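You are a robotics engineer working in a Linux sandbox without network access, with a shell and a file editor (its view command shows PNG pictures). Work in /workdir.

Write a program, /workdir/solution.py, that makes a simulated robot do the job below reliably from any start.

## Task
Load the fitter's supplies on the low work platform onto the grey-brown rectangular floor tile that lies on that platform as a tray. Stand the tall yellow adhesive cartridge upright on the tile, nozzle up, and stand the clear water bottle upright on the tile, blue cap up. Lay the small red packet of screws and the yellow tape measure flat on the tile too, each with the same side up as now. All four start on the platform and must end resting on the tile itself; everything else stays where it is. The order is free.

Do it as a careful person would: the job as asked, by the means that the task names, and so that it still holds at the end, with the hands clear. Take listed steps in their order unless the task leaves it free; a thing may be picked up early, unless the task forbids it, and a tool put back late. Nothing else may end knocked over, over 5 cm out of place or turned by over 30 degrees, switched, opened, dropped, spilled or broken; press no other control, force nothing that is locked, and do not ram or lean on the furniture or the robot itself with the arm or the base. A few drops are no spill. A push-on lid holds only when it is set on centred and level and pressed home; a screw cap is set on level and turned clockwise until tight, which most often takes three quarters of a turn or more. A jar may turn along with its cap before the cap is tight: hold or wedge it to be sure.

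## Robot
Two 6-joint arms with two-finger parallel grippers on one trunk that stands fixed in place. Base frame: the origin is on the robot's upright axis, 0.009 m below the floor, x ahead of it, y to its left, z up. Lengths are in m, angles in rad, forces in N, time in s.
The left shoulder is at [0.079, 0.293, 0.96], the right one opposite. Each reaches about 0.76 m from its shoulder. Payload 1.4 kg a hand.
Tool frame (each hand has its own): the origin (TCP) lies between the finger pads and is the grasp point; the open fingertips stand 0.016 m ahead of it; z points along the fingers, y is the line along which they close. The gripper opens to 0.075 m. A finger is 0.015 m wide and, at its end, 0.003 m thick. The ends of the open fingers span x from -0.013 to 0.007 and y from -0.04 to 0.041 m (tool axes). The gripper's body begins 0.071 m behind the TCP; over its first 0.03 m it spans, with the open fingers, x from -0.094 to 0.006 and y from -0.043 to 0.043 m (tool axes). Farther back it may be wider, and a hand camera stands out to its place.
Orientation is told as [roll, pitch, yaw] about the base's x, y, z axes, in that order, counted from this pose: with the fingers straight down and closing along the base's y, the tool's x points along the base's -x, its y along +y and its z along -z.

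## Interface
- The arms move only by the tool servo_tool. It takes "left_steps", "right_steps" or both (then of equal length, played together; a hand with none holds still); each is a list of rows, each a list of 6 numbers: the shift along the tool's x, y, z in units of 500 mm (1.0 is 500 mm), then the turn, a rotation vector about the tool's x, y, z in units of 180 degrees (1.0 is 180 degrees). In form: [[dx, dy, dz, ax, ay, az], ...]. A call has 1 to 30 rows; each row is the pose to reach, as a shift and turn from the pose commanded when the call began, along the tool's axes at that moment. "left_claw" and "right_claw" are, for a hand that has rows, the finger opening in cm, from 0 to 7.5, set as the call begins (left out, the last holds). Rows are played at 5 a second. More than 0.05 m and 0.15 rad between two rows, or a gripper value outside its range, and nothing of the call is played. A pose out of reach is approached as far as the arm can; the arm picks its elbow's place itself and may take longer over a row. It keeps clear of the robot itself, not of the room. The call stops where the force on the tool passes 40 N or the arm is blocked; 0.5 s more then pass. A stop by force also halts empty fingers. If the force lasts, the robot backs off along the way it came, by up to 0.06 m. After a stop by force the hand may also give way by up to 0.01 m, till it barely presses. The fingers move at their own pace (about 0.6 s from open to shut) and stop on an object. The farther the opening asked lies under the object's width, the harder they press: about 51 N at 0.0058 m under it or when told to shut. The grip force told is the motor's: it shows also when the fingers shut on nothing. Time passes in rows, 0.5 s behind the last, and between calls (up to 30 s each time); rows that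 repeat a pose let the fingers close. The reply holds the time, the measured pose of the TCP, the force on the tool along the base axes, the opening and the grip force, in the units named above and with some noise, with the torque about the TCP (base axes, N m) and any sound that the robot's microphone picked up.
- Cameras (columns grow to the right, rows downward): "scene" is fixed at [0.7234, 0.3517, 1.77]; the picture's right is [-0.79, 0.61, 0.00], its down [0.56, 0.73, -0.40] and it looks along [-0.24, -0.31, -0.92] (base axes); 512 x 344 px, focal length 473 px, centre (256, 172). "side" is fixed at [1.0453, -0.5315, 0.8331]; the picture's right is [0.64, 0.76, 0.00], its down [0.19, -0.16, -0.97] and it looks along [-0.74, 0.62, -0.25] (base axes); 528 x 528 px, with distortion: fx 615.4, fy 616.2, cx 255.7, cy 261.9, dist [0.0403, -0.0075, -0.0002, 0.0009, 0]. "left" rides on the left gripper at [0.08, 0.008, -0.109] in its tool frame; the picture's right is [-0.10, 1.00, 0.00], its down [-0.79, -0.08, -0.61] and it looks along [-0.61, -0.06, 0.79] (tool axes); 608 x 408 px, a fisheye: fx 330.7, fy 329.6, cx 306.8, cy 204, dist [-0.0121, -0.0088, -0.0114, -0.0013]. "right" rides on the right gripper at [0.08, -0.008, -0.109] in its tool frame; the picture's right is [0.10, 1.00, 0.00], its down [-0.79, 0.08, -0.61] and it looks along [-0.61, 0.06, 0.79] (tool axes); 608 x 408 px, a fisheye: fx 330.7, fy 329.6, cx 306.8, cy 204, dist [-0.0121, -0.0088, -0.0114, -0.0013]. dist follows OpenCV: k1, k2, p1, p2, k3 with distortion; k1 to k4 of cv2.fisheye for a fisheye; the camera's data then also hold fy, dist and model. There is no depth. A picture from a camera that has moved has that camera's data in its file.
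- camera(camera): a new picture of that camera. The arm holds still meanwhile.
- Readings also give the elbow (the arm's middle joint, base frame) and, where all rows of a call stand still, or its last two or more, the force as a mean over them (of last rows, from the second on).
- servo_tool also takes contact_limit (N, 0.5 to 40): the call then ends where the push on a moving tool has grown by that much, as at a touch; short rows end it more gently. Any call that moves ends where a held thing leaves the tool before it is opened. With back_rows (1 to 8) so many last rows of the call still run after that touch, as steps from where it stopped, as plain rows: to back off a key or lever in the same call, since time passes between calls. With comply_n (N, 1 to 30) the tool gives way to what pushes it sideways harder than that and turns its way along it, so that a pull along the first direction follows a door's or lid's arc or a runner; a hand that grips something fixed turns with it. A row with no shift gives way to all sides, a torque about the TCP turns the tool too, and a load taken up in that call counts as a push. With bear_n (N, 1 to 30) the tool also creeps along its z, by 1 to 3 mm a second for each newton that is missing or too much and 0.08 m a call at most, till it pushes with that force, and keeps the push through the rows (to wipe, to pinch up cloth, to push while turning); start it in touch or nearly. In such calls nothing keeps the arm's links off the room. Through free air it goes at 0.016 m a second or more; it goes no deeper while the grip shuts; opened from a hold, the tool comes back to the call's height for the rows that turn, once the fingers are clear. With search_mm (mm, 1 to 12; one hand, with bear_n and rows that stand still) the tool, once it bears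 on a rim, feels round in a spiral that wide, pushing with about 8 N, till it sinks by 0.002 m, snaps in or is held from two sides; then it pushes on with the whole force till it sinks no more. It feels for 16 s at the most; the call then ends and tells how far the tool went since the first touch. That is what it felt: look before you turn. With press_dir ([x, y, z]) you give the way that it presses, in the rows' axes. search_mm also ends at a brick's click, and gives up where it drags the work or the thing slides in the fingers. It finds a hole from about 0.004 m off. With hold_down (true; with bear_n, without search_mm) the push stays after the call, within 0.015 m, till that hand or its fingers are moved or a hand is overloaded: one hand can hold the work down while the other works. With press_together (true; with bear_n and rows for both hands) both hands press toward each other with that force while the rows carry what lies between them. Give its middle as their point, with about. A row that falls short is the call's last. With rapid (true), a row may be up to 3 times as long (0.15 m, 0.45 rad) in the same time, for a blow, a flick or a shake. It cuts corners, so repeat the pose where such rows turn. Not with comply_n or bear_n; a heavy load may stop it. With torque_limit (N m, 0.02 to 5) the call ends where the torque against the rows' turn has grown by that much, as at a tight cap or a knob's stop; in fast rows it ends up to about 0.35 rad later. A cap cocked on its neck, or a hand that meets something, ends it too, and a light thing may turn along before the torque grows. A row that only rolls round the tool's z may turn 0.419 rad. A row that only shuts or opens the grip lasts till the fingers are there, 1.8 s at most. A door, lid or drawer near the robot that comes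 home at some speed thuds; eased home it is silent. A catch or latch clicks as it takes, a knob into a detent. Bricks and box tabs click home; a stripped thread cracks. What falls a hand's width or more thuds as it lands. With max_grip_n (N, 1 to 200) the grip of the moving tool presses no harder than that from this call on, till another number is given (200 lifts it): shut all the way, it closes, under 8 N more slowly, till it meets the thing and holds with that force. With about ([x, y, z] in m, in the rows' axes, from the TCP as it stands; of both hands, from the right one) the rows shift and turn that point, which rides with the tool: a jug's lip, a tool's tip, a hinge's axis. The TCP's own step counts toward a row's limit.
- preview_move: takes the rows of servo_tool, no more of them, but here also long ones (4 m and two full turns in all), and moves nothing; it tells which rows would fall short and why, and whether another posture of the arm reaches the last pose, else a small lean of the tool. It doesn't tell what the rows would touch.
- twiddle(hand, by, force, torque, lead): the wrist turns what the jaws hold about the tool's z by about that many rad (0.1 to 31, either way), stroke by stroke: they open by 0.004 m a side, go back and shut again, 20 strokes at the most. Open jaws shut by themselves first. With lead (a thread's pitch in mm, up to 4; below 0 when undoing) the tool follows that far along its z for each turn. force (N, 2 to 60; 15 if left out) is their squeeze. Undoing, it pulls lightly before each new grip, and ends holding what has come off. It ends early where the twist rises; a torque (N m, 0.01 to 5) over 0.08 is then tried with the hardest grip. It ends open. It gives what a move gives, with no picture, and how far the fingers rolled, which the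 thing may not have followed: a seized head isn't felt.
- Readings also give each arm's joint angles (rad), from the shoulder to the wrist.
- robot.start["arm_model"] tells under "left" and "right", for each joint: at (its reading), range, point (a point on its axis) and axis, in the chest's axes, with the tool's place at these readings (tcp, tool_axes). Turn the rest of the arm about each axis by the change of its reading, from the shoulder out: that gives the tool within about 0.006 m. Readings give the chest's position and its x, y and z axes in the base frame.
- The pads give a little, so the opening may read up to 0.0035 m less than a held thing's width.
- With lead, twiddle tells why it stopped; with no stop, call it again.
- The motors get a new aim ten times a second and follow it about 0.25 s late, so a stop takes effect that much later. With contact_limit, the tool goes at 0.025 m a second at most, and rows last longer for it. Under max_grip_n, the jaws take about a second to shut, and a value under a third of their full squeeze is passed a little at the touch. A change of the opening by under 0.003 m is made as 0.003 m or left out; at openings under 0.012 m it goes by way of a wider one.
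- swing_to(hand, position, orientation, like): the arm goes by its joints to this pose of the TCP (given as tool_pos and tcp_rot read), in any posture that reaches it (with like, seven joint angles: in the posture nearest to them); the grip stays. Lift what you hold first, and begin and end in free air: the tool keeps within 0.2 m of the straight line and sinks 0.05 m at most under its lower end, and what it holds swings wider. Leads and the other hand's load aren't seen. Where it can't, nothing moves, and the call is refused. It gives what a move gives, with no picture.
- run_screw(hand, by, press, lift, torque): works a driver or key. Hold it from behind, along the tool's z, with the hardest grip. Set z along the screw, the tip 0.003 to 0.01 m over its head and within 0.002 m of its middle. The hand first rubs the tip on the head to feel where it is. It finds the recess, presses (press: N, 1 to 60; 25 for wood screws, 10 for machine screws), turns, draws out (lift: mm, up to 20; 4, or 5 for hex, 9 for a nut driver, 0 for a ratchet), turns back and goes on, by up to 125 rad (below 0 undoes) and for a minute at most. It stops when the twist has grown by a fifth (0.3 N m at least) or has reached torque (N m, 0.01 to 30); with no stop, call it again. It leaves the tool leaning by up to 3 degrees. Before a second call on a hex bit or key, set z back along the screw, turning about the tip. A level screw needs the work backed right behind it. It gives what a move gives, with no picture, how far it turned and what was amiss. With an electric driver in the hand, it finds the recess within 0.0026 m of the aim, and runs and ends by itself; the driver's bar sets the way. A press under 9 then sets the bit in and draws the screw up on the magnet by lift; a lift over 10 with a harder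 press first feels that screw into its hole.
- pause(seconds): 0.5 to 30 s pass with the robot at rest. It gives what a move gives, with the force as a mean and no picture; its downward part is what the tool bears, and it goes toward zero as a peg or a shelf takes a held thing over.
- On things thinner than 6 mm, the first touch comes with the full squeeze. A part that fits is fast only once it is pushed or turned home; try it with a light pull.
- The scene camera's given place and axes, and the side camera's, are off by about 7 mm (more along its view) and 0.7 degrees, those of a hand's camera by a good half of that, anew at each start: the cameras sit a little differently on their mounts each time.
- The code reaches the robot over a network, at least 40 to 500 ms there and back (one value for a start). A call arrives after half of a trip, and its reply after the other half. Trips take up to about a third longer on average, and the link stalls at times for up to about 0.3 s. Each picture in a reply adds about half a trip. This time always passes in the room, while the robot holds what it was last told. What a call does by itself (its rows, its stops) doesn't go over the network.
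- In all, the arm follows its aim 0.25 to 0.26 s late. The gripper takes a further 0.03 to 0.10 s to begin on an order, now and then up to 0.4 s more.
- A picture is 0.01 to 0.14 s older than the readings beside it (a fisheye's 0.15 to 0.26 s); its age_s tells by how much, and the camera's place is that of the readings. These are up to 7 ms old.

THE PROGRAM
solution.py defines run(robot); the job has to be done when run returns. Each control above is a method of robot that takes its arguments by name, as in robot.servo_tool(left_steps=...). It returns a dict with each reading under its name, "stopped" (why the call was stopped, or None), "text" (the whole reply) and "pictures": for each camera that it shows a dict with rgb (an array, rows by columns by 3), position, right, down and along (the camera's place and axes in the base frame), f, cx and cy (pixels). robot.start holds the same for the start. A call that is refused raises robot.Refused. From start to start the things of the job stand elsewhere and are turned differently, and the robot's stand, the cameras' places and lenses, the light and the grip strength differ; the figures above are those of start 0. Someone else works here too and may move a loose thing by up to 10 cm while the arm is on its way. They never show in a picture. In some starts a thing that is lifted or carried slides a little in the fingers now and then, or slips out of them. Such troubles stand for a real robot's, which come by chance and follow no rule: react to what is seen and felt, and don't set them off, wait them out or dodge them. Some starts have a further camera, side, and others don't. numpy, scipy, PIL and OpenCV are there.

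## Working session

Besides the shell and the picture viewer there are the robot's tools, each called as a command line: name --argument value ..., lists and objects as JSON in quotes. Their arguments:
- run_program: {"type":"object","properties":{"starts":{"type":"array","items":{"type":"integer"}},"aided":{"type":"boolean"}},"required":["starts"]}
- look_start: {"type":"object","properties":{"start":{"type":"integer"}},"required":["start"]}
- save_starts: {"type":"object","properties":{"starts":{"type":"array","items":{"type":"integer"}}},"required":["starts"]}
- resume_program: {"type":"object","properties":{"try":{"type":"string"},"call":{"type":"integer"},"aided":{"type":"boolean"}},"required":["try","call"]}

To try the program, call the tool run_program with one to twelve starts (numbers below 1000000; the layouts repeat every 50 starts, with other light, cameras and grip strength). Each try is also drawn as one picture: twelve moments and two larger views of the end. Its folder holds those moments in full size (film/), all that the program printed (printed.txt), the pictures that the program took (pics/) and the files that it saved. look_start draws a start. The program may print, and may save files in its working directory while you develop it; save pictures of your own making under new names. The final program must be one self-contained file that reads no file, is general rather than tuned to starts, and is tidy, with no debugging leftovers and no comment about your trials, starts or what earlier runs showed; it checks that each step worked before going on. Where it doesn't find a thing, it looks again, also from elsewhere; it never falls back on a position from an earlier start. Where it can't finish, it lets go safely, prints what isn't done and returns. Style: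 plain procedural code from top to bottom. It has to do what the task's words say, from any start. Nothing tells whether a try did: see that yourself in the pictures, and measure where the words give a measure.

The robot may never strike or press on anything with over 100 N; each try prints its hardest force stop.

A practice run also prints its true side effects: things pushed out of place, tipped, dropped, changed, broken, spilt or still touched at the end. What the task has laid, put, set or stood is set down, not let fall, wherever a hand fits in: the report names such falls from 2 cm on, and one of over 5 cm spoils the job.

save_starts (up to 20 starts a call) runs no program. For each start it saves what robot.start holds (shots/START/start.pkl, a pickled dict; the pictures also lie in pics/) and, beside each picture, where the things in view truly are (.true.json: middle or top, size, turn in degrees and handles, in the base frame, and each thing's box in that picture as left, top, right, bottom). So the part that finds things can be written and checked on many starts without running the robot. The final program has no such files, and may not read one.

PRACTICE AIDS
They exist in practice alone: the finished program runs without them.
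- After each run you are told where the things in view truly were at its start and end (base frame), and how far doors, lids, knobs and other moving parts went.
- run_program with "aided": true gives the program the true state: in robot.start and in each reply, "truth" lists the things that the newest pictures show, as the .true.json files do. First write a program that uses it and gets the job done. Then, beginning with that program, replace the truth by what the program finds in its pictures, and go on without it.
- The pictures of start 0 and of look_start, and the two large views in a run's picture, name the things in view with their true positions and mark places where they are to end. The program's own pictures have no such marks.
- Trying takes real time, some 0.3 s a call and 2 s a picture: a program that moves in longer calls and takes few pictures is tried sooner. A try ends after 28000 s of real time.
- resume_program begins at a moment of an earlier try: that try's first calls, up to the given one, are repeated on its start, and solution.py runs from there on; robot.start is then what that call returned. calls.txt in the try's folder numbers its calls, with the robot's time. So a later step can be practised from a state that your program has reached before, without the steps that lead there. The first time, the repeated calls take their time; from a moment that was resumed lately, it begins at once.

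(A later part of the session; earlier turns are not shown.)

```bash
cd /workdir && cat src/e_plan.py
```

```text
# ---------------------------------------------------------------- planning

# For each thing: the TCP's height on it, its width there, the opening to take it with and the squeeze in N;
# the hand's headings, tilts (both in degrees) and shifts ahead to choose from, the favourite first; and
# the halts on the way in, as (back, up) from the grasp.
GRASP = {
    "tape": {"height": 0.024, "width": 0.069, "opening": 0.075, "squeeze": 40,
             "headings": (0, 90, 180, 270), "tilts": (20, 10, 0, 26, 32, 37, 42), "shifts": (-0.007,),
             "halts": ((0.02, 0.11), (0.0, 0.040))},
    "packet": {"height": 0.0215, "width": 0.050, "opening": 0.064, "squeeze": 25,
               "headings": (0, 180), "tilts": (20, 10, 0, 26, 32, 37, 42),
               "shifts": (-0.007, 0.0, -0.014, 0.007, -0.021, 0.014, -0.028),
               "halts": ((0.02, 0.11), (0.0, 0.040))},
    "cartridge": {"height": 0.175, "width": 0.047, "opening": 0.075, "squeeze": 40,
                  "headings": range(-60, 61, 15), "tilts": (40, 30, 20, 50, 60), "shifts": (-0.002,),
                  "halts": ((0.05, 0.095), (0.035, 0.035))},
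    "bottle": {"height": 0.218, "width": 0.030, "opening": 0.065, "squeeze": 45,
               "headings": range(-60, 61, 15), "tilts": (35, 25, 15, 45, 55), "shifts": (-0.002,),
               "halts": ((0.03, 0.065), (0.01, 0.030))},
}
TRAVEL_HEIGHT = 0.31  # of the TCP over the deck: the hand passes over everything
ROBOT_BEAM = grid([0.17], np.arange(-0.42, 0.42, 0.01), np.arange(0.80, 0.90, 0.01)).reshape(-1, 3)
LEAST_SPARE = 0.008  # of an arm's reach


def surface(name):
    """Points on a thing's surface, in its own frame."""
    length, width, height = SIZE[name]
    levels = np.linspace(0, height, round(height / 0.009) + 1)
    if name in TALL:
        return np.vstack([circle(np.interp(level, *PROFILE[name]), level, 20) for level in levels])
    if name == "tape":
        return np.vstack([rounded_block(length, height), corners(0.074, 0.074, 0.010, 0.026)])
    sides = [np.linspace(-side / 2, side / 2, round(side / 0.007)) for side in (length, width)]
    return grid(*sides, levels).reshape(-1, 3)


def obstacles(world, without):
    things = [apply(pose, surface(name)) for name, pose in world["poses"].items() if name not in (without, "tile")]
    return cKDTree(np.vstack([ROBOT_BEAM, world["clutter"], *things]))


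def hand_balls(opening):
    """The gripper and its camera as balls in the tool frame: x, y, z and radius."""
    balls = []
    for z, front, thickness in [(0.014, -0.007, 0.003), (0.005, -0.015, 0.004), (-0.005, -0.023, 0.006),
                                (-0.015, -0.030, 0.008), (-0.027, -0.040, 0.013), (-0.040, -0.058, 0.018),
                                (-0.052, -0.088, 0.023), (-0.066, -0.088, 0.023)]:
        for share, side in itertools.product((0.0, 0.33, 0.67, 1.0), (-1, 1)):
            out = opening / 2 + thickness * (1 - 0.5 * share ** 2) - 0.002
            balls.append([0.005 + share * (front - 0.005), side * out, z, 0.002])
    balls += [[x, y, -0.082, 0.02] for x in (-0.078, -0.044, -0.01) for y in (-0.027, 0.0, 0.027)]
    balls += [[-0.044, 0.0, z, 0.033] for z in (-0.115, -0.145, -0.175)]
    balls += [[x, 0.0, -0.122, 0.012] for x in (0.0, 0.02, 0.04, 0.06)]
    return np.array(balls + [[0.088, y, -0.119, 0.018] for y in (-0.008, 0.008)])


def clearance(hand, tools, opening, tree):
    """For each tool pose: the gap between the arm and the obstacles (up to 4 cm), and the spare reach."""
    tools = np.asarray(tools)
    arm, balls = posture(hand, tools), hand_balls(opening)
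    elbow, knuckle, wrist = arm["points"][2:5]
    links = [wrist + 0.06 * arm["axes"][4]] + [knuckle + share * (elbow - knuckle) for share in (0, 0.2, 0.4)]
    middles = np.concatenate([balls[:, :3] @ tools[:, :3, :3].transpose(0, 2, 1) + tools[:, None, :3, 3],
                              np.stack(links, 1)], 1)
    gaps = tree.query(middles, distance_upper_bound=0.085)[0] - np.r_[balls[:, 3], [0.045] * len(links)]
    return np.minimum(gaps.min(1), 0.04), arm["spare"]


def way_in(world, name, grasp):
    """The poses from travel height down to a grasp, ending with it."""
    yaw = yaw_of(grasp)
    halts = [shifted(grasp, turn([0, 0, yaw]) @ [-back, 0, up]) for back, up in GRASP[name]["halts"]]
    x, y = halts[0][:2, 3]
    return [frame([max(x, 0.36), y, deck_height(world) + TRAVEL_HEIGHT], grasp[:3, :3]), *halts, grasp]


def rate_way(world, hand, name, grasp, tree):
    """A score for going to a grasp or leaving it; minus infinity where that is not safe."""
    if posture(hand, grasp)["spare"] < LEAST_SPARE:
        return -np.inf
    way = way_in(world, name, grasp)
    high = between(way[0], way[1], (0, 0.25, 0.5, 0.75, 1))
    gaps, spare = clearance(hand, high + between(way[-2], grasp, (0, 0.5, 1)), GRASP[name]["opening"], tree)
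    gap = min(gaps[:len(high)].min() - 0.008, gaps.min())
    if gap < 0.002 or spare.min() < LEAST_SPARE:
        return -np.inf
    return -3 * np.exp(-gap / 0.008) - 3 * np.exp(-spare.min() / 0.008)


def grasps(world, name, tree, leans=(0,)):
    """All safe ways to take a thing where it is. In each, hold is the tool's pose in the thing's frame."""
    pose, spec = world["poses"][name], GRASP[name]
    options = []
    for hand in HANDS:
        ahead = bearing(hand, pose[:3, 3]) - yaw_of(pose)
        yaws = np.radians(spec["headings"]) + (ahead if name in TALL else 0.0)
        for yaw, tilt, shift, lean in itertools.product(yaws, spec["tilts"], spec["shifts"], np.radians(leans)):
            position = turn([0, 0, yaw]) @ [shift, 0, spec["height"] + 0.02 * abs(lean)]
            hold = tool_pose(position, yaw, np.radians(tilt), lean)
            score = (rate_way(world, hand, name, pose @ hold, tree) - abs(tilt - spec["tilts"][0]) / 50
                     - ((shift - spec["shifts"][0]) / 0.015) ** 2 - 6 * abs(lean) - 0.5 * (1 - np.cos(yaw - ahead)))
            if score > -np.inf:
                for failed in world["failed"]:
                    score -= 2 * np.exp(-np.linalg.norm(difference(failed, pose @ hold) * [100, 100, 100, 2, 2, 2]))
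                options.append({"name": name, "hand": hand, "hold": hold, "score": score})
    if not options and name not in TALL and leans == (0,):
        return grasps(world, name, tree, (-5, 5, -10, 10, -15, 15) if name == "packet" else (-5, 5))
    return sorted(options, key=lambda option: -option["score"])


def stretched_hold(name):
    """The hold on a thing with which an arm reaches about farthest."""
    return tool_pose([-0.005, 0, GRASP[name]["height"]], 0.0, np.radians(max(GRASP[name]["tilts"]) - 4))


def many_upright(positions, yaws):
    poses = np.tile(np.eye(4), (len(yaws), 1, 1))
    poses[:, :3, :3], poses[:, :3, 3] = Rotation.from_rotvec(np.outer(yaws, [0, 0, 1])).as_matrix(), positions
    return poses


def arrange(world, order, hands):
    """Places on the tile for the things still to be loaded, in this order and by these hands, and the least margin.

    An evolutionary search keeps wide the gaps between the things, to the tile's edges and to the limit of
    reach, and leaves each thing and the hand that brings it a free lane to its place.
    """
    tile, count = world["poses"]["tile"], 600
    hand_discs = (np.array([[x, y, 0.0] for x in (0.005, -0.03, -0.06) for y in (-0.032, 0.032)]
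                           + [[x, 0.0, 0.0] for x in (0.005, -0.10, -0.14)]), 0.028)
    lanes = arc(1.0, 0.0, yaw_of(tile) + np.radians([120, 140, 160, 180]))

    def placed(poses, discs):
        return discs[0] @ poses[:, :3, :3].transpose(0, 2, 1) + poses[:, None, :3, 3], discs[1]

    def gap(first, second):
        apart = first[0][:, :, None, :2] - second[0][:, None, :, :2]
        return np.sqrt(np.sum(apart ** 2, -1).min((1, 2))) - first[1] - second[1]

    def lane_gaps(positions, discs):
        apart = (discs[0] - positions[:, None]) * [1, 1, 0]
        beside = np.sum(apart ** 2, -1, keepdims=True) - np.maximum(apart @ lanes.T, 0) ** 2
        return np.sqrt(abs(beside.min(1))) - discs[1]

    def rate(layouts):
        there = {name: placed(pose[None], footprint(name)) for name, pose in world["poses"].items()
                 if name in THINGS and name not in order}
        margins, poses, awkward = [], {}, 0.0
        for name, (u, v, yaw) in zip(order, layouts.transpose(1, 2, 0)):
            positions = apply(tile, np.c_[u, v, np.full(len(u), SIZE["tile"][2])])
            poses[name] = many_upright(positions, yaw)
            discs = placed(poses[name], footprint(name))
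            margins.append(-outside(tile, SIZE["tile"], discs[0]).max(1) - discs[1] - (0.004 if name in TALL else -0.002))
            spares = []
            for hand in hands[name]:
                facing = many_upright(positions, bearing(hand, positions.T)) if name in TALL else poses[name]
                spares.append(posture(hand, facing @ stretched_hold(name))["spare"])
            margins.append(1.5 * (np.max(spares, 0) - LEAST_SPARE))
            lane = np.ones((len(u), len(lanes)))
            for other in there:
                margins.append(gap(discs, there[other]) - 0.002 - 0.014 * (name in TALL and other in TALL))
                if other in TALL and name not in TALL:
                    margins.append(gap(placed(poses[name], hand_discs), there[other]) - 0.002)
                lane = np.minimum(lane, lane_gaps(positions, there[other]) - (0.055 if other in TALL else SIZE[name][1] / 2))
            awkward += 0.4 * ramp(lane.max(1), 0.015, -0.01) + 0.3 * ramp(abs(yaw), 0.7, 1.7)
            there[name] = discs
        return np.exp(-np.array(margins) / 0.004).sum(0) + awkward, np.min(margins, 0), poses

    random = np.random.default_rng(0)
    extent = np.array([0.045, 0.10, 0.8])
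    finalists = []
    for _ in range(3 * len(order)):
        layouts = random.uniform(-1, 1, (count, len(order), 3)) * extent
        for step in np.geomspace(0.4, 0.01, 22):
            elite = layouts[np.argsort(rate(layouts)[0])[:count // 20]]
            noise = random.normal(0, step, layouts.shape) * (random.random((count, len(order), 1)) < 0.6)
            layouts = np.tile(elite, (20, 1, 1)) + noise * extent
            layouts[:len(elite)] = elite
        finalists.append(layouts[0])
    cost, margin, poses = rate(np.array(finalists))
    return {name: poses[name][cost.argmin()] for name in order}, margin[cost.argmin()]


def best_transfer(world, options, places, tree):
    """The best pair of a grasp and one of the places, which come with a score each; None if there is none."""
    plans = []
    for option, (place, bonus) in itertools.product(options, places):
        name, hand, hold = option["name"], option["hand"], option["hold"]
        heading = bearing(hand, place[:3, 3]) if name in TALL else yaw_of(place)
        for twist in np.radians((0, -15, 15, -30, 30, -50, 50) if name in TALL else (0, -6, 6)):
            score = option["score"] + bonus - abs(twist) * (0.3 if name in TALL else 6.0)
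            if not plans or score > plans[0]["score"] - 0.1:
                target = upright(place[:3, 3], heading + twist - yaw_of(hold))
                score += rate_way(world, hand, name, target @ hold, tree)
                if score > -np.inf:
                    plans = sorted([*plans, {**option, "score": score, "target": target}], key=lambda p: -p["score"])
    return next((plan for plan in plans[:3]
                 if carry_path(world, plan, world["poses"][plan["name"]] @ plan["hold"], 0.10)), None)


def resting_places(world, name, hand, tree):
    """Free places on the deck from which this hand can take a thing with any tilt, with their scores."""
    sides = [np.arange(0.06 - side / 2, side / 2 - 0.06, 0.02) for side in SIZE["deck"][:2]]
    spots = apply(world["deck"], grid(*sides, [0.0]).reshape(-1, 3))
    free = (outside(world["poses"]["tile"], SIZE["tile"], spots) > 0.058) & (tree.query(spots + [0, 0, 0.02])[0] > 0.065)
    places = []
    for spot in spots[free]:
        place = upright(spot, bearing(hand, spot))
        distance = np.linalg.norm(spot - world["poses"][name][:3, 3])
        places.append((place, rate_way(world, hand, name, place @ stretched_hold(name), tree) - 3 * distance))
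    return sorted((entry for entry in places if entry[1] > -np.inf), key=lambda entry: -entry[1])[:25]


def plan_next(world, waiting):
    """The next transfer: onto the tile if any thing can go there, else to a place where it is easier to take."""
    world["clutter"] = clutter(world)
    trees = {name: obstacles(world, name) for name in waiting if name in world["poses"]}
    hands = dict.fromkeys(waiting, HANDS)
    for name in trees:
        hands[name] = sorted({option["hand"] for option in grasps(world, name, cKDTree(ROBOT_BEAM))}) or HANDS
    detours = []
    for name, tree in trees.items():
        options = grasps(world, name, tree)
        if not options:
            continue
        order = [name] + [other for other in waiting if other != name]
        places, margin = arrange(world, order, {**hands, name: sorted({option["hand"] for option in options})})
        plan = best_transfer(world, options, [(places[name], 0.0)], tree) if margin > 0.004 else None
        if plan is not None:
            return plan
        detours.append((name, options, order))
    for name, options, order in detours:
        place = arrange(world, order, dict.fromkeys(order, HANDS))[0][name]
        hand = max(HANDS, key=lambda arm: posture(arm, place @ stretched_hold(name))["spare"])
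        plan = (best_transfer(world, options, [(place, 0.0)], trees[name])
                or best_transfer(world, options, resting_places(world, name, hand, trees[name]), trees[name]))
        if plan is not None:
            return plan
    return None


def carry_path(world, plan, start, highest):
    """A way for a held thing from the tool pose start to just over its target, as low as what is in the way allows."""
    name, hand, hold = plan["name"], plan["hand"], plan["hold"]
    tree, end = obstacles(world, name), plan["target"] @ hold
    load = apply(np.linalg.inv(hold), surface(name)[::3])
    detours = grid(np.arange(-0.16, 0.17, 0.04), np.arange(-0.16, 0.17, 0.04), [0.0]).reshape(-1, 3)
    lifts = [lift for lift in (0.028, 0.042, 0.056, 0.075, 0.10, 0.26) if lift <= highest]

    def gaps(tools):
        points = load @ tools[:, :3, :3].transpose(0, 2, 1) + tools[:, None, :3, 3]
        return np.minimum(clearance(hand, tools, GRASP[name]["width"], tree)[0],
                          tree.query(points, distance_upper_bound=0.03)[0].min(1))

    best, best_cost = None, np.inf
    for lift in lifts:
        first, last = (shifted(pose, [0, 0, deck_height(world) + lift + hold[2, 3] - pose[2, 3]]) for pose in (start, end))
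        wanted = min(0.02, gaps(np.array([first, last])).min())
        for detour in sorted(detours, key=np.linalg.norm):
            cost = lift + 0.08 * np.linalg.norm(detour)
            middle = shifted(between(first, last, [0.5])[0], detour)
            if cost > best_cost or outside(world["deck"], SIZE["deck"], middle[:3, 3]) > -0.03:
                continue
            tools = np.array(between(first, middle, np.linspace(0, 0.9, 10)) + between(middle, last, np.linspace(0, 1, 11)))
            if posture(hand, tools)["spare"].min() < LEAST_SPARE / 2:
                continue
            # Away from its ends the hand strays more from the way, so the gap has to be wider there.
            from_ends = np.linalg.norm(tools[:, None, :3, 3] - [first[:3, 3], last[:3, 3]], axis=-1).min(1)
            found = gaps(tools)
            cost += 3 * np.max(np.minimum(wanted + 0.2 * from_ends, 0.02) - found, initial=0)
            if cost < best_cost and found.min() > min(0.005, wanted - 0.001):
                best, best_cost = [first, middle, last], cost
    return best
```

```bash
cd /workdir && cat src/f_move.py src/g_task.py; cat devtail.py build.py ed.py n.sh
```

```text
# ---------------------------------------------------------------- moving

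BRISK, CAREFUL, GENTLE = 0.024, 0.016, 0.009  # mean length of a row; 3 rad count as a metre
JOINT_STIFFNESS = np.array([80.0, 80.0, 80.0, 10.0, 10.0, 10.0])  # N m per rad
JOINT_DRAG = np.radians([0.18, 0.45, 0.35, 0.2, 0.2, 0.15])  # how far friction keeps a joint behind its aim


def play(robot, world, hand, rows, **options):
    """Play rows with one hand. Tells whether they ran to their end."""
    before = world["reading"][f"{hand}_joint angles"][0]
    world["reading"] = robot.servo_tool(**{f"{hand}_steps": np.asarray(rows).tolist()}, **options)
    turned = SIDE[hand] * (before - world["reading"][f"{hand}_joint angles"][0])
    world["backlash"][hand] = np.clip(world["backlash"][hand] + turned / BACKLASH, -1, 1)
    return not world["reading"]["stopped"]


def set_grip(robot, world, hand, opening, squeeze=200):
    """Move the fingers of a hand that stands still. Gives the opening that they come to."""
    play(robot, world, hand, np.zeros((7, 6)), max_grip_n=squeeze, **{f"{hand}_claw": round(100 * opening, 2)})
    return world["reading"][f"{hand}_grip_width"]


def aim_for(hand, tool, drag, load):
    """The command that keeps the soft joints at a tool pose, against their friction and a load in N."""
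    joints = jacobian(hand, tool)
    lead = drag + load * joints[2] / JOINT_STIFFNESS
    return nudge(tool, jacobian(hand, nudge(tool, joints @ lead / 2)) @ lead)


def step_to(robot, world, hand, pose, pace, load=None, rubbing=True):
    """One straight, eased move toward a true pose, taking up a new load on the way. Tells whether it ran through."""
    now, goal = read_tool(world["reading"], hand), pose
    for _ in range(3):
        goal = nudge(pose, -tool_error(world, hand, goal))
    drag, old_load = world["drag"][hand], world["load"][hand]
    added = 0.0 if load is None else load - old_load
    shift, twist = np.linalg.norm(difference(now, goal).reshape(2, 3), axis=1)
    needed = max(shift, twist / 3, 0.008 * abs(added), 1e-6) / pace
    shares = np.linspace(0, 1, min(int(needed), 28) + 2)[1:]
    shares = np.r_[shares ** 2 * (3 - 2 * shares), 1.0] * min(1.0, 29 / needed)
    rows, last, origin = [], now, aim_for(hand, now, drag, old_load)
    for share, tool in zip(shares, between(now, goal, shares)):
        turned = np.linalg.lstsq(jacobian(hand, tool), difference(last, tool), rcond=None)[0]
        drag, last = np.clip(drag + turned * rubbing, -JOINT_DRAG, JOINT_DRAG), tool
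        change = difference(origin, aim_for(hand, tool, drag, old_load + share * added))
        rows.append((change.reshape(2, 3) @ origin[:3, :3] / [[0.5], [np.pi]]).ravel())
    world["drag"][hand], world["load"][hand] = drag, old_load + added
    return play(robot, world, hand, rows)


def miss(world, hand, pose):
    """How far a hand is from a pose, counting a turn by what it does at the fingers."""
    return np.linalg.norm(difference(true_tool(world, hand), pose) * [1, 1, 0.5, 0.05, 0.05, 0.05])


def go(robot, world, hand, pose, tolerance=0.015, pace=BRISK):
    """Bring a hand to a true pose, making up for the joints' friction. False if something holds it back."""
    for _ in range(7):
        if miss(world, hand, pose) < tolerance:
            return True
        if not step_to(robot, world, hand, pose, pace) or np.linalg.norm(world["reading"][f"{hand}_force"]) > 28:
            return False
    return miss(world, hand, pose) < tolerance + 0.004


def descend(robot, world, hand, pose):
    """Go down to a pose in ever shorter strides. If the hand meets something, it stays there without pressing.

    Gives the distance that is left.
    """
    start = true_tool(world, hand)[:3, 3]
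    length = np.linalg.norm(pose[:3, 3] - start)
    direction = (pose[:3, 3] - start) / length
    left, strain = length, np.zeros(6)
    while left > 0.0015 and strain[:3] @ direction < np.clip(2 * left, 0.007, 0.018):
        aim = shifted(pose, -max(left - np.clip(left / 3, 0.006, 0.015), 0) * direction)
        if not step_to(robot, world, hand, aim, GENTLE):
            return left
        tool = true_tool(world, hand)
        before, left = left, (pose[:3, 3] - tool[:3, 3]) @ direction
        shortfall = difference(tool, aim)
        strain = np.zeros(6) if shortfall[:3] @ direction < 0.6 * (before - left) else strain + shortfall
    if strain[:3] @ direction > 0.003:
        step_to(robot, world, hand, nudge(true_tool(world, hand), -0.8 * strain), GENTLE, rubbing=False)
    return left


def gate(hand):
    """The pose by which a hand passes between its parking place and the work."""
    return tool_pose([0.37, 0.30 * SIDE[hand], 0.85], 0.0, 0.1)


def travel(robot, world, hand, pose):
    """Bring a hand that is parked or at travel height to a pose at that height, with the other one parked."""
    park(robot, world, next(other for other in HANDS if other != hand))
    if true_tool(world, hand)[1, 3] * SIDE[hand] > 0.40:
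        go(robot, world, hand, gate(hand), 0.03)
    return go(robot, world, hand, pose)


def park(robot, world, hand):
    """Raise an empty hand and take it aside, out of the scene camera's view of the platform."""
    tool = true_tool(world, hand)
    if tool[1, 3] * SIDE[hand] < 0.48:
        go(robot, world, hand, shifted(tool, [0, 0, max(deck_height(world) + TRAVEL_HEIGHT - tool[2, 3], 0)]))
        go(robot, world, hand, gate(hand), 0.03)
        go(robot, world, hand, tool_pose([0.28, 0.52 * SIDE[hand], 0.86], np.pi / 4 * SIDE[hand], 0.0), 0.03)


# ---------------------------------------------------------------- surveying

def within_reach(hand, pose):
    """The pose, drawn toward the arm's base as far as it must be."""
    inward = -0.01 * turn([0, 0, bearing(hand, pose[:3, 3])])[:, 0]
    for _ in range(30):
        if posture(hand, pose)["spare"] > 0.018:
            break
        pose = shifted(pose, inward)
    return pose


def viewpoints(world, hand, variant):
    """Two poses from which a hand's camera overlooks the work; each variant gives other ones."""
    x, y = world["poses"]["tile"][:2, 3]
    side, shift = SIDE[hand], (0.0, 0.07, -0.07)[variant % 3]
    stations = ((0.17, 0.08 + 0.10 * side, 0.36, -10 * side, 5), (0.13, 0.06 + 0.08 * side, 0.32, -55 * side, 0))
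    return [within_reach(hand, tool_pose([x - back, y + left + shift, deck_height(world) + up], *np.radians(angles)))
            for back, left, up, *angles in stations]


def first_survey(robot, world, variant):
    """Calibrate the cameras and the arms, and find the platform and the things. Tells whether it worked."""
    for hand in HANDS:
        park(robot, world, hand)
    scene = take_view(robot, world, "scene")
    tile = find_tile(world, scene)
    if tile is None:
        return False
    set_state(world, "height", tile[2, 3], 0.02 ** 2)
    set_pose(world, "tile", tile)
    views = [scene]
    for hand in HANDS:
        calibrate_mount(world, hand, take_view(robot, world, hand))
        for pose in viewpoints(world, hand, variant):
            travel(robot, world, hand, pose)
            views.append(take_view(robot, world, hand))
    if not calibrate(world, views):
        return False
    world["deck"] = find_rectangle(scene, SIZE["deck"], deck_height(world), "wood", "grey", world["poses"]["tile"])[0]
    return True


def survey(robot, world, stations):
    """Look from these stations (hand and pose) and with the scene camera, and seek the things that are lost."""
    views = []
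    for hand, pose in stations:
        travel(robot, world, hand, pose)
        views.append(look(robot, world, hand))
    for hand in HANDS:
        park(robot, world, hand)
    views.append(look(robot, world, "scene"))
    for name in THINGS:
        if name not in world["poses"] or not any(name in view["shows"] for view in views):
            world["poses"].pop(name, None)
            pose = find_thing(views, name, deck_height(world) + 0.004, world["poses"])
            if pose is not None:
                set_pose(world, name, pose)
    world["views"] = world["views"][-10:] + views


def full_survey(robot, world, variant):
    survey(robot, world, [(hand, pose) for hand in HANDS for pose in viewpoints(world, hand, variant)])


# ---------------------------------------------------------------- one transfer

def disturbed(world, before):
    """Whether a thing has left the pose that it had before."""
    return any(name not in world["poses"]
               or np.linalg.norm(difference(pose, world["poses"][name]) * [1, 1, 0, 0, 0, 0.05]) > 0.012
               for name, pose in before.items())


def withdraw(robot, world, hand, name, grasp):
    """Leave a grasp, or the way to it, upward to travel height."""
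    for pose in way_in(world, name, grasp)[-2::-1]:
        if pose[2, 3] > true_tool(world, hand)[2, 3] + 0.005:
            go(robot, world, hand, pose, 0.006, CAREFUL)


def reach(robot, world, plan):
    """Close in on a thing, looking at each halt, till the open fingers are around it. Tells whether they are."""
    name, hand, before = plan["name"], plan["hand"], dict(world["poses"])
    grasp = before[name] @ plan["hold"]
    if not travel(robot, world, hand, way_in(world, name, grasp)[0]):
        return False
    look(robot, world, "scene")
    for halt, tolerance in ((1, 0.005), (2, 0.002)):
        if disturbed(world, before) or not go(robot, world, hand, way_in(world, name, grasp)[halt], tolerance, CAREFUL):
            return False
        shows = look(robot, world, hand)["shows"]
        if name in shows:
            grasp = upright([*shows[name][:2, 3], world["poses"][name][2, 3]], yaw_of(shows[name])) @ plan["hold"]
    if name not in shows or disturbed(world, before):
        return False
    if GRASP[name]["opening"] < FULL_OPENING:
        set_grip(robot, world, hand, GRASP[name]["opening"])
    return go(robot, world, hand, way_in(world, name, grasp)[2], 0.002, GENTLE) and descend(robot, world, hand, grasp) < 0.005


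def holds(world, hand, name):
    return abs(world["reading"][f"{hand}_grip_width"] - GRASP[name]["width"]) < 0.006


def carry(robot, world, plan):
    """Lift a held thing, take it over its target and lower it. Tells whether it came down all the way."""
    name, hand = plan["name"], plan["hand"]
    path = carry_path(world, plan, true_tool(world, hand), 0.26)
    if path is None:
        return False
    for pose, tolerance in zip(path, (0.004, 0.008, 0.003)):
        if not go(robot, world, hand, pose, tolerance, GENTLE) or not holds(world, hand, name):
            return False
        if tolerance < 0.005:
            take_view(robot, world, hand)
    left = descend(robot, world, hand, shifted(plan["target"] @ plan["hold"], [0, 0, -0.001]))
    return left < 0.007 and holds(world, hand, name)


def transfer(robot, world, plan):
    """Take a thing and set it down at the plan's target. The hand ends open and at travel height."""
    name, hand = plan["name"], plan["hand"]
    grasp = world["poses"][name] @ plan["hold"]
    world["failed"].append(grasp)
    if reach(robot, world, plan):
        set_grip(robot, world, hand, 0.0, GRASP[name]["squeeze"])
        if holds(world, hand, name):
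            world["failed"].pop()
            origin = world["poses"].pop(name)
            # The closing fingers have centred the thing between them.
            offset = (np.linalg.inv(origin) @ true_tool(world, hand))[:3, 3] - plan["hold"][:3, 3]
            closing = plan["hold"][:3, 1]
            plan["hold"] = shifted(plan["hold"], offset - closing * (closing @ offset))
            step_to(robot, world, hand, shifted(true_tool(world, hand), [0, 0, 0.003]), GENTLE, WEIGHT[name])
            take_view(robot, world, hand)
            for plan["target"] in (plan["target"], origin):
                if carry(robot, world, plan) or not holds(world, hand, name):
                    break
            if not holds(world, hand, name):
                world["load"][hand] = 0.0
                take_view(robot, world, hand)
            step_to(robot, world, hand, true_tool(world, hand), GENTLE, 0.0)
            pose = true_tool(world, hand) @ np.linalg.inv(plan["hold"])
            set_pose(world, name, pose if name not in TALL else upright(pose[:3, 3]))
        grasp = true_tool(world, hand)
        set_grip(robot, world, hand, GRASP[name]["opening"])
    withdraw(robot, world, hand, name, grasp)
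    if world["reading"][f"{hand}_grip_width"] < FULL_OPENING - 0.002:
        set_grip(robot, world, hand, FULL_OPENING)


# ---------------------------------------------------------------- the job

def unfinished(world):
    return [name for name in THINGS
            if name not in world["poses"] or tile_margins(world, name, world["poses"][name])[0] < -0.001]


def load_tile(robot, world):
    if not any(first_survey(robot, world, variant) for variant in range(3)):
        return
    setbacks = 0
    for _ in range(16):
        waiting = unfinished(world)
        if not waiting or setbacks > 3:
            return
        lost = any(name not in world["poses"] for name in waiting)
        plan = None if lost and setbacks < 2 else plan_next(world, waiting)
        if plan is None:
            setbacks += 1
            full_survey(robot, world, setbacks)
        else:
            setbacks = 0
            transfer(robot, world, plan)
            survey(robot, world, [(plan["hand"], viewpoints(world, plan["hand"], 0)[0])])


def run(robot):
    world = new_world(robot.start)
    load_tile(robot, world)
    for hand in HANDS:
        park(robot, world, hand)
    waiting = unfinished(world)
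    print(f"Not on the tile: {', '.join(waiting)}." if waiting else "All four things are on the tile.")


# ---- development logging (not part of the final program)
import pickle as _pickle, time as _time, traceback as _tb
_LOG, _NOTES = [], []


class _Proxy:
    def __init__(self, robot):
        self._robot, self.Refused = robot, robot.Refused
        self.start = {k: v for k, v in robot.start.items() if k != "truth"}
        _LOG.append(("start", {}, robot.start))

    def __getattr__(self, name):
        def call(**kwargs):
            reply = getattr(self._robot, name)(**kwargs)
            _LOG.append((name, kwargs, reply))
            return {k: v for k, v in reply.items() if k != "truth"}
        return call


def _brief(x):
    if isinstance(x, np.ndarray) and x.shape == (4, 4):
        return "[%.0f %.0f %.0f y%.0f t%.0f]" % (*(1000 * x[:3, 3]), np.degrees(yaw_of(x)), np.degrees(np.arccos(min(abs(x[2, 2]), 1))))
    if isinstance(x, dict):
        if "colours" in x:
            return "view(" + " ".join(k[:2] + _brief(v) for k, v in x.get("shows", {}).items()) + ")"
        if "reading" in x:
            return ""
        return "{" + " ".join(f"{k}:{_brief(v)}" for k, v in x.items()) + "}"
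    if isinstance(x, (list, tuple)):
        return "(" + " ".join(_brief(v) for v in x[:6]) + ")"
    if isinstance(x, (float, np.floating)):
        return "%.4f" % x
    if isinstance(x, (str, bool, np.bool_, int)) or x is None:
        return str(x)
    return ""


def _wrap(name):
    inner = globals()[name]

    def outer(*args, **kwargs):
        first, t = len(_LOG), _time.process_time()
        result = inner(*args, **kwargs)
        world = next((a for a in args if isinstance(a, dict) and "reading" in a), None)
        shown = [a["name"] if isinstance(a, dict) and "hold" in a else a for a in args]
        text = f"{first}-{len(_LOG) - 1} {name} {' '.join(filter(None, map(_brief, shown)))} -> {_brief(result)} ({_time.process_time() - t:.0f}s)"
        _NOTES.append((len(_LOG) - 1, name, text, dict(world["poses"]) if world else None, world["state"].copy() if world else None))
        return result
    globals()[name] = outer


for _name in WRAPPED:
    if _name in globals():
        _wrap(_name)
_run = run


def run(robot):
    try:
        _run(_Proxy(robot))
    except Exception:
        print(_tb.format_exc()[-900:])
    _pickle.dump(_LOG, open("log.pkl", "wb"))
    _pickle.dump(_NOTES, open("notes.pkl", "wb"))
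    open("notes.txt", "w").write("\n".join(n[2] for n in _NOTES) + "\n")
import glob,sys
s=''.join(open(f).read() for f in sorted(glob.glob('/workdir/src/*.py'))).rstrip('\n')+'\n'
W="first_survey calibrate_mount survey look plan_next reach carry carry_path transfer descend set_grip unfinished check_hold right_up find_fallen".split()
if 'final' not in sys.argv: s+=open('/workdir/devtail.py').read().replace('WRAPPED',repr(W))
open('/workdir/solution.py','w').write(s);compile(s,'s','exec');print(len(s.splitlines()),'lines')
import glob
def _find(a):
    fs=[f for f in sorted(glob.glob('/workdir/src/*.py')) if a in open(f).read()]
    assert len(fs)==1 and open(fs[0]).read().count(a)==1,(a,fs)
    return fs[0]
def sub(a,b):
    f=_find(a);s=open(f).read();open(f,'w').write(s.replace(a,b))
def func(name,new):
    import re
    f=_find('def '+name+'(');s=open(f).read();i=s.index('def '+name+'(')
    m=re.search(r'\n\n\n(?=\S)',s[i:]);j=i+m.end() if m else len(s)
    open(f,'w').write(s[:i]+(new.strip('\n')+'\n\n\n' if new else '')+s[j:])
#!/bin/bash
# short notes of a run
grep -E "${2:-plan_next| reach | carry |set_grip.* 0.0000}" runs/$1/notes.txt | sed -e 's/name://; s/hand://; s/ (0s)//' | cut -c1-170
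```

```bash
cd /workdir && cat an.py ev.py pe.py pic.py rp.py dev.py | head -150; ls runs; python ev.py '006*' | cut -c1-220
```

```text
from dev import *
def load(f):
    L=pickle.load(open(f+'/log.pkl','rb'));N=pickle.load(open(f+'/notes.pkl','rb'))
    T={};TS=[]
    for n,k,r in L:
        T={**T,**{t['name']:t for t in r.get('truth',[])}};TS.append(T)
    return L,N,TS
def err(poses,TP):
    s=''
    for n in ('tile',)+THINGS:
        if n not in TP or n not in poses: s+=' %s(-)'%n[:2];continue
        d=difference(TP[n],poses[n]);per=np.pi/2 if n=='tape' else np.pi
        s+=' %s(%.0f %.0f %.0f%s)'%(n[:2],*(d[:3]*1000),'' if n in TALL else ' %.0f°'%np.degrees((d[5]+per/2)%per-per/2))
    return s
def calls(L,TS,a,b,name=None):
    for i in range(a,b+1):
        n,k,r=L[i]
        if n=='camera': print(i,'camera',k['camera']);continue
        h='left' if 'left_steps' in k else 'right';P=read_pose(r,h)
        rows=k.get(h+'_steps',[[0]*6])
        t=[v for kk,v in TS[i].items() if NAMES.get(kk)==name] if name else []
        print(i,h[0],len(rows),'cmd',(P[:3,:3]@rows[-1][:3]*500).round(1),'pos',(P[:3,3]*1000).round(1),'F',r[h+'_force'],'w %.1f'%(r[h+'_grip_width']*1000),r['stopped'] or '',*[(x['centre'],x.get('tilt')) for x in t])
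if __name__=='__main__':
    f=glob.glob('runs/'+sys.argv[1])[-1];L,N,TS=load(f)
    if len(sys.argv)>2: calls(L,TS,int(sys.argv[2]),int(sys.argv[3]),*sys.argv[4:])
    else:
        for i,n,text,poses,state in N:
            if n in('look','first_survey'): print(i,text.split()[2][:5],err(poses,true_poses(TS[i].values())),' '.join(x[:2] for x in text.split('view(')[-1].split('] ')) if n=='look' else '')
from an import *
# events of aided runs: moves by others, slides in the hand, stops, placing errors
for f in sorted(sum([glob.glob('runs/'+a) for a in sys.argv[1:]],[])):
    L,N,TS=load(f);out=[];held=None
    g=lambda i,n:[v for k,v in TS[i].items() if NAMES.get(k)==n]
    for i in range(1,len(L)):
        n,k,r=L[i]
        h='left' if 'left_steps' in k else 'right'
        if r.get('stopped'): out.append('%d STOP %s'%(i,r['stopped'][:70]))
        if n=='servo_tool' and h+'_claw' in k:
            if k[h+'_claw']==0 and not held:
                P=read_tool(r,h);held=min([x for x in THINGS if g(i,x)],key=lambda x:np.linalg.norm((g(i,x)[0]['centre']-P[:3,3])[:2]));rel=None;i0=i;mt=0;w0=r[h+'_grip_width']
            elif held and k[h+'_claw']>0:
                a,b=g(i-1,held)[0],g(i,held)[0]
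                out.append('%d-%d %s%s w%.0f t%d,%d d%.0f'%(i0,i,held[:2],h[0].upper(),w0*1000,mt,a['tilt'],1000*(a['centre'][2]-b['centre'][2])));held=None;continue
        for x in ('tile',)+THINGS:
            if not g(i-1,x): continue
            a,b=g(i-1,x)[0],g(i,x)[0];d=np.subtract(b['centre'],a['centre'])
            if x==held:
                if n!='servo_tool': continue
                P=read_tool(r,h);q=turn([0,0,-yaw_of(P)])@(b['centre']-P[:3,3]);mt=max(mt,b['tilt'])
                if rel is not None and np.linalg.norm(q-rel)>.007: out.append('%d SLIDE %s %s tilt %d'%(i,x[:2],((q-rel)*1000).round(),b['tilt']))
                rel=q
            elif np.linalg.norm(d)>.004: out.append('%d MOVED %s %s tilt %d%s'%(i,x[:2],(d*1000).round(),b['tilt'],' tcp-dist %.0f'%(1000*np.linalg.norm(np.subtract(r[h+'_tool_pos'],a['centre']))) if n=='servo_tool' else ''))
    print(f[5:],'; '.join(out))
from an import *
# placing errors: estimate after the next survey minus target
for f in sorted(sum([glob.glob('runs/'+a) for a in sys.argv[1:]],[])):
    N=pickle.load(open(f+'/notes.pkl','rb'));o='';tg=None;ok=False
    for i,n,text,poses,state in N:
        if n=='plan_next' and 'target' in text:
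            nm=text.split('name:')[1].split()[0];h=text.split('hand:')[1][0];tg=np.array(text.split('target:[')[1].split()[:2],float);ok=False
        if n=='carry': ok=True
        if n=='transfer' and ok and nm in poses: a=poses[nm][:2,3]*1000-tg
        if n=='survey' and ok and nm in poses: o+=' %s%s(%.0f %.0f|%.0f %.0f)'%(nm[:2],h.upper(),*a,*(poses[nm][:2,3]*1000-tg));ok=False
    print(f[5:],o)
from an import *
f=glob.glob('runs/'+sys.argv[1])[-1];L=pickle.load(open(f+'/log.pkl','rb'))
ims=[]
for a in sys.argv[2:]:
    n,k,r=L[int(a)];im=cv2.resize((255*(r['pictures'][k['camera']]['rgb']/255)**0.8).astype(np.uint8),(608,408));cv2.putText(im,a,(5,20),0,.7,(255,0,0),2);ims.append(im)
sheet('v/p.png',ims,min(2,len(ims)))
from an import *
import os
def light(v): return {k:x for k,x in v.items() if k not in('colours','light')}
def replay(f,upto=None):
    """world after the first survey (cached), with the later survey views up to call upto"""
    L,N,TS=load(f);w=new_world(L[0][2])
    class R:
        def camera(s,camera): return L[s.i][2]
    rb=R()
    def tv(i):
        rb.i=i;w['reading']=[x for x in L[:i] if x[0]!='camera'][-1][2];v=take_view(rb,w,L[i][1]['camera']);v['i']=i;return v
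    end=[n for n in N if n[1]=='first_survey'][0][0];cams=[i for i in range(end+1) if L[i][0]=='camera']
    c=f+'/w0.pkl'
    if not os.path.exists(c):
        sc=tv(cams[0]);t=find_tile(w,sc);set_state(w,'height',t[2,3],4e-4);set_pose(w,'tile',t);vs=[sc]
        for a in (1,4):
            calibrate_mount(w,L[cams[a]][1]['camera'],tv(cams[a]));vs+=[tv(cams[a+1]),tv(cams[a+2])]
        calibrate(w,vs);w['deck']=find_rectangle(sc,SIZE['deck'],deck_height(w),'wood','grey',w['poses']['tile'])[0]
        pickle.dump({**w,'views':[light(v) for v in w['views']]},open(c,'wb'))
    w.update(pickle.load(open(c,'rb')))
    w['views']=[{**tv(v['i']),**v} for v in w['views']]
    return w,L,N,TS,tv
def top(w,L,v,cl,z=0.026):
    G=grid(np.arange(.72,.30,-.001),np.arange(.38,-.04,-.001),[deck_height(w)+z])[:,:,0];u=project(v,G).astype(np.float32)
    im=(255*(cv2.remap(L[v['i']][2]['pictures'][v['camera']]['rgb'],u[...,0],u[...,1],cv2.INTER_CUBIC)/255)**.6).astype(np.uint8)
    for p in cl[np.argsort(cl[:,2])]:
        h=(p[2]-deck_height(w))/.08;cv2.circle(im,(int((.38-p[1])*1000),int((.72-p[0])*1000)),1,(int(255*h),int(255-255*abs(2*h-1)),int(255*(1-h))),-1)
    return im
if __name__=='__main__':
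    ims=[]
    for f in sorted(glob.glob('runs/'+sys.argv[1])):
        w,L,N,TS,tv=replay(f);ims.append(top(w,L,w['views'][0],clutter(w)))
    sheet('v/p.png',ims,3)
import glob,pickle,time,sys
exec(''.join(open(f).read() for f in sorted(glob.glob('/workdir/src/*.py'))))
np.set_printoptions(precision=4,suppress=True,linewidth=170)
NAMES={'grab adhesive cartridge':'cartridge','old floor tile':'tile','water bottle':'bottle','long screws packet':'packet','tape measure':'tape'}
def true_poses(truth):
    out={}
    for t in truth:
        n=NAMES.get(t['name'])
        if n:
            y=t['yaw']+(90 if n in('tile','packet') else 0)
            out[n]=upright([*t['centre'][:2],t['foot_top_z'][0]],0 if n in TALL else np.radians((y+90)%180-90))
    return out
def read_pose(r,h): return frame(r[h+'_tool_pos'],Rotation.from_euler('xyz',r[h+'_tcp_rot']).as_matrix()@FINGERS_DOWN)
def draw(rgb,view,poses,z=2):
    im=cv2.resize((255*(rgb/255)**0.7).astype(np.uint8),None,fx=z,fy=z,interpolation=cv2.INTER_CUBIC)
    for n,P in poses.items():
        if P is None: continue
        e=trace(view,n,P,4,{k:v for k,v in poses.items() if v is not None})[0]
        for c,o in outlines(n,apply(np.linalg.inv(P),view['pose'][:3,3])):
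            o=np.vstack([np.linspace(a,b,8) for a,b in zip(o[:-1],o[1:])])
            cv2.polylines(im,[((project(view,apply(P,o))+.5)*z*8-4).astype(np.int32)],False,(0,255,0),1,cv2.LINE_AA,3)
        for u in e[:,3:5]: cv2.circle(im,tuple(((u+.5)*z).astype(int)),1,(255,0,255),-1)
    return im
def sheet(path,ims,cols):
    h,w=ims[0].shape[:2];ims=[cv2.resize(i,(w,h)) for i in ims]
    while len(ims)%cols: ims.append(ims[0]*0)
    cv2.imwrite(path,np.vstack([np.hstack(ims[i:i+cols]) for i in range(0,len(ims),cols)])[:,:,::-1])
002_start0
003_start1
003_start10
003_start13
003_start19
003_start3
003_start4
003_start8
004_start0
005_start1
005_start2
005_start3
005_start4
005_start5
005_start6
006_start10
006_start12
006_start13
006_start17
006_start19
006_start7
006_start8
006_start9
006_start10 40-57 taR w70 t1,1 d1; 80-97 caR w48 t1,1 d0; 128 SLIDE bo [6. 5. 1.] tilt 2; 122-137 boR w31 t2,0 d0; 169-188 paL w49 t5,3 d2
006_start12 49-66 taR w69 t1,1 d1; 67 MOVED ta [-2. -4.  0.] tilt 0 tcp-dist 46; 113 SLIDE ca [ 9.  0. -3.] tilt 0; 108-125 caR w48 t1,1 d0; 152-167 boL w30 t1,0 d0; 199-220 paL w49 t1,0 d0; 221 MOVED pa [-6.  6.  0.] ti
006_start13 38-55 taR w68 t1,0 d0; 78-99 caR w47 t2,1 d0; 123-139 boL w30 t1,1 d0; 155 MOVED pa [-67. -16.   0.] tilt 0 tcp-dist 53; 181-201 paL w49 t1,0 d0; 202 MOVED pa [-8.  6.  0.] tilt 0 tcp-dist 42; 226-241 paR w49
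006_start17 79-95 taR w70 t1,0 d0; 118-133 caR w47 t1,1 d0; 155-169 boR w33 t1,1 d0; 199 SLIDE pa [9. 0. 2.] tilt 0; 193-211 paL w48 t1,0 d0; 212 MOVED pa [-5.  5.  0.] tilt 0 tcp-dist 52; 236-253 paR w48 t1,0 d0
006_start19 
006_start7 91-124 taR w68 t2,0 d0; 125 MOVED ta [-5. -3.  0.] tilt 0 tcp-dist 45; 151-168 taR w68 t3,2 d1; 197-215 taR w68 t2,0 d0; 216 MOVED ta [-4.  1.  0.] tilt 0 tcp-dist 38; 245 STOP stopped in row 8 (right hand): t
006_start8 27 MOVED ta [14. 63.  0.] tilt 0 tcp-dist 49; 49-67 taR w68 t1,1 d0; 89-102 caR w48 t1,0 d0; 125-141 boR w29 t2,1 d1; 172 SLIDE pa [ 3.  4. -8.] tilt 0; 183 SLIDE pa [-1. -5.  7.] tilt 1; 165-192 paL w49 t2,0 
006_start9 75 STOP stopped in row 17 (right hand): the held thing left the tool; the comm; 75 SLIDE ta [-34.   9. -30.] tilt 0; 69-78 taR w68 t1,0 d0; 105-122 taR w68 t1,0 d0; 148 SLIDE ca [-10.   3. -39.] tilt 2; 145-17
```

```bash
cd /workdir && python ev.py '006_start[789]' | fold -w 220; ./n.sh 006_start7 | head -40
```

```text
006_start7 91-124 taR w68 t2,0 d0; 125 MOVED ta [-5. -3.  0.] tilt 0 tcp-dist 45; 151-168 taR w68 t3,2 d1; 197-215 taR w68 t2,0 d0; 216 MOVED ta [-4.  1.  0.] tilt 0 tcp-dist 38; 245 STOP stopped in row 8 (right hand): t
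he held thing left the tool; the comma; 245 SLIDE ca [-31.  29. -52.] tilt 0; 240-248 caR w47 t0,0 d0; 277-310 caL w47 t4,1 d0; 334-351 caL w47 t1,1 d0; 374-388 boR w30 t1,1 d0; 422-438 paL w49 t1,0 d0; 439 MOVED pa [-3.
  6.  0.] tilt 0 tcp-dist 40
006_start8 27 MOVED ta [14. 63.  0.] tilt 0 tcp-dist 49; 49-67 taR w68 t1,1 d0; 89-102 caR w48 t1,0 d0; 125-141 boR w29 t2,1 d1; 172 SLIDE pa [ 3.  4. -8.] tilt 0; 183 SLIDE pa [-1. -5.  7.] tilt 1; 165-192 paL w49 t2,0 
d0; 193 MOVED pa [-4.  0.  0.] tilt 0 tcp-dist 41; 226 SLIDE pa [  4.   3. -11.] tilt 4; 235 SLIDE pa [-5. -4. 12.] tilt 2; 219-248 paL w49 t5,2 d2; 249 MOVED pa [-4.  0.  0.] tilt 0 tcp-dist 50; 276 STOP stopped in row 
5 (left hand): the held thing left the tool; the comman; 276 SLIDE pa [ -9.   1. -28.] tilt 0; 273-279 paL w49 t0,0 d0; 309 SLIDE pa [ 4.  3. -9.] tilt 1; 320 SLIDE pa [-5. -4. 12.] tilt 1; 303-330 paL w49 t1,0 d0; 380 S
LIDE pa [-2. -5.  9.] tilt 1; 357-390 paL w49 t1,0 d0; 427 SLIDE pa [  6.   3. -14.] tilt 1; 437 SLIDE pa [-10.   9.  -1.] tilt 2; 440 SLIDE pa [ 2. -4.  7.] tilt 1; 421-452 paL w49 t3,0 d0; 482 SLIDE pa [  5.   2. -12.]
 tilt 1; 496 SLIDE pa [-1. -5.  7.] tilt 1; 476-505 paL w49 t1,0 d0; 540 SLIDE pa [  5.   3. -12.] tilt 1; 550 SLIDE pa [-8.  5.  3.] tilt 1; 534-564 paL w49 t1,0 d0; 595 SLIDE pa [  7.   3. -15.] tilt 5; 603 SLIDE pa [-
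5.  6.  2.] tilt 5; 605 SLIDE pa [-3. -6.  9.] tilt 4; 589-617 paL w49 t5,3 d2; 650 SLIDE pa [  4.   3. -12.] tilt 0; 662 SLIDE pa [-11.   6.  -2.] tilt 1; 664 SLIDE pa [-2. -5.  6.] tilt 2; 644-680 paL w49 t2,1 d1; 711 
SLIDE pa [  1.   4. -20.] tilt 16; 725 SLIDE pa [-6. -2.  6.] tilt 5; 726 SLIDE pa [2. 1. 7.] tilt 7; 705-738 paL w49 t16,2 d1; 769 SLIDE pa [  5.   4. -10.] tilt 1; 773 SLIDE pa [ 7. -2.  7.] tilt 0; 775 SLIDE pa [ 7. -
2.  6.] tilt 0; 776 SLIDE pa [-5.  4. -5.] tilt 1; 782 SLIDE pa [-2. -6.  8.] tilt 0; 763-791 paL w49 t1,0 d0
006_start9 75 STOP stopped in row 17 (right hand): the held thing left the tool; the comm; 75 SLIDE ta [-34.   9. -30.] tilt 0; 69-78 taR w68 t1,0 d0; 105-122 taR w68 t1,0 d0; 148 SLIDE ca [-10.   3. -39.] tilt 2; 145-17
1 caR w47 t5,4 d0; 172 MOVED ca [ 5.  5. -1.] tilt 2 tcp-dist 96; 194-225 caR w47 t2,1 d1; 263-282 caR w47 t1,1 d1; 312 SLIDE bo [ -1.   2. -12.] tilt 1; 306-334 boR w30 t4,3 d2; 363 STOP stopped in row 4 (right hand): t
he held thing left the tool; the comma; 363 SLIDE bo [-31.   0. -53.] tilt 0; 360-366 boR w29 t0,0 d0; 388-417 boR w30 t2,1 d1; 440-455 boR w29 t1,1 d1; 483-500 paL w48 t1,0 d0; 501 MOVED pa [-2.  5.  0.] tilt 0 tcp-dist
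 46
20-19 plan_next (tape cartridge bottle packet) -> {tape right hold:[-7 0 24 y-0 t37] score:-0.6826 target:[570 -185 514 y-3 t0]} (3s)
20-24 reach tape -> False
30-29 plan_next (tape cartridge bottle packet) -> {tape right hold:[-0 -7 24 y90 t32] score:-1.4374 target:[571 -186 513 y-93 t0]} (3s)
30-35 reach tape -> False
42-41 plan_next (tape cartridge bottle packet) -> {tape right hold:[-7 0 24 y-0 t42] score:-2.4208 target:[569 -186 514 y-3 t0]} (3s)
42-48 reach tape -> False
71-70 plan_next (tape cartridge bottle packet) -> {tape right hold:[-0 -7 24 y90 t37] score:-3.1745 target:[569 -186 513 y-93 t0]} (3s)
71-90 reach tape -> True
91-91 set_grip right 0.0000 40 -> 0.0680
94-106 carry tape -> False
107-122 carry tape -> True
135-134 plan_next (tape cartridge bottle packet) -> {tape right hold:[-0 -7 24 y90 t37] score:-2.8285 target:[568 -183 513 y-94 t0]} (3s)
135-150 reach tape -> True
151-151 set_grip right 0.0000 40 -> 0.0680
154-166 carry tape -> True
178-177 plan_next (tape cartridge bottle packet) -> {tape right hold:[-0 -7 24 y90 t26] score:-0.3053 target:[547 -109 513 y-36 t0]} (2s)
178-196 reach tape -> True
197-197 set_grip right 0.0000 40 -> 0.0677
200-213 carry tape -> True
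225-224 plan_next (cartridge bottle packet) -> {cartridge right hold:[-1 -1 175 y48 t40] score:-0.1105 target:[586 -48 513 y-23 t0]} (2s)
225-239 reach cartridge -> True
240-240 set_grip right 0.0000 40 -> 0.0473
243-245 carry cartridge -> False
256-255 plan_next (cartridge bottle packet) -> {cartridge right hold:[-1 -1 175 y46 t40] score:-0.1104 target:[586 -47 513 y-20 t0]} (2s)
256-258 reach cartridge -> False
264-263 plan_next (cartridge bottle packet) -> {cartridge left hold:[-1 2 175 y-68 t40] score:-0.5273 target:[586 -47 513 y35 t0]} (2s)
264-276 reach cartridge -> True
277-277 set_grip left 0.0000 40 -> 0.0469
280-293 carry cartridge -> False (1s)
294-308 carry cartridge -> True (1s)
320-319 plan_next (cartridge bottle packet) -> {cartridge left hold:[-1 2 175 y-67 t40] score:-0.4899 target:[586 -47 513 y34 t0]} (2s)
320-333 reach cartridge -> True
334-334 set_grip left 0.0000 40 -> 0.0469
337-349 carry cartridge -> True (1s)
361-360 plan_next (bottle packet) -> {bottle right hold:[-1 -2 218 y53 t35] score:-0.1100 target:[506 -183 513 y-38 t0]} (1s)
361-373 reach bottle -> True
374-374 set_grip right 0.0000 45 -> 0.0296
377-386 carry bottle -> True
398-397 plan_next (packet) -> {packet left hold:[7 -0 22 y180 t37] score:-1.8471 target:[517 1 513 y177 t0]} (1s)
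398-400 reach packet -> False
```

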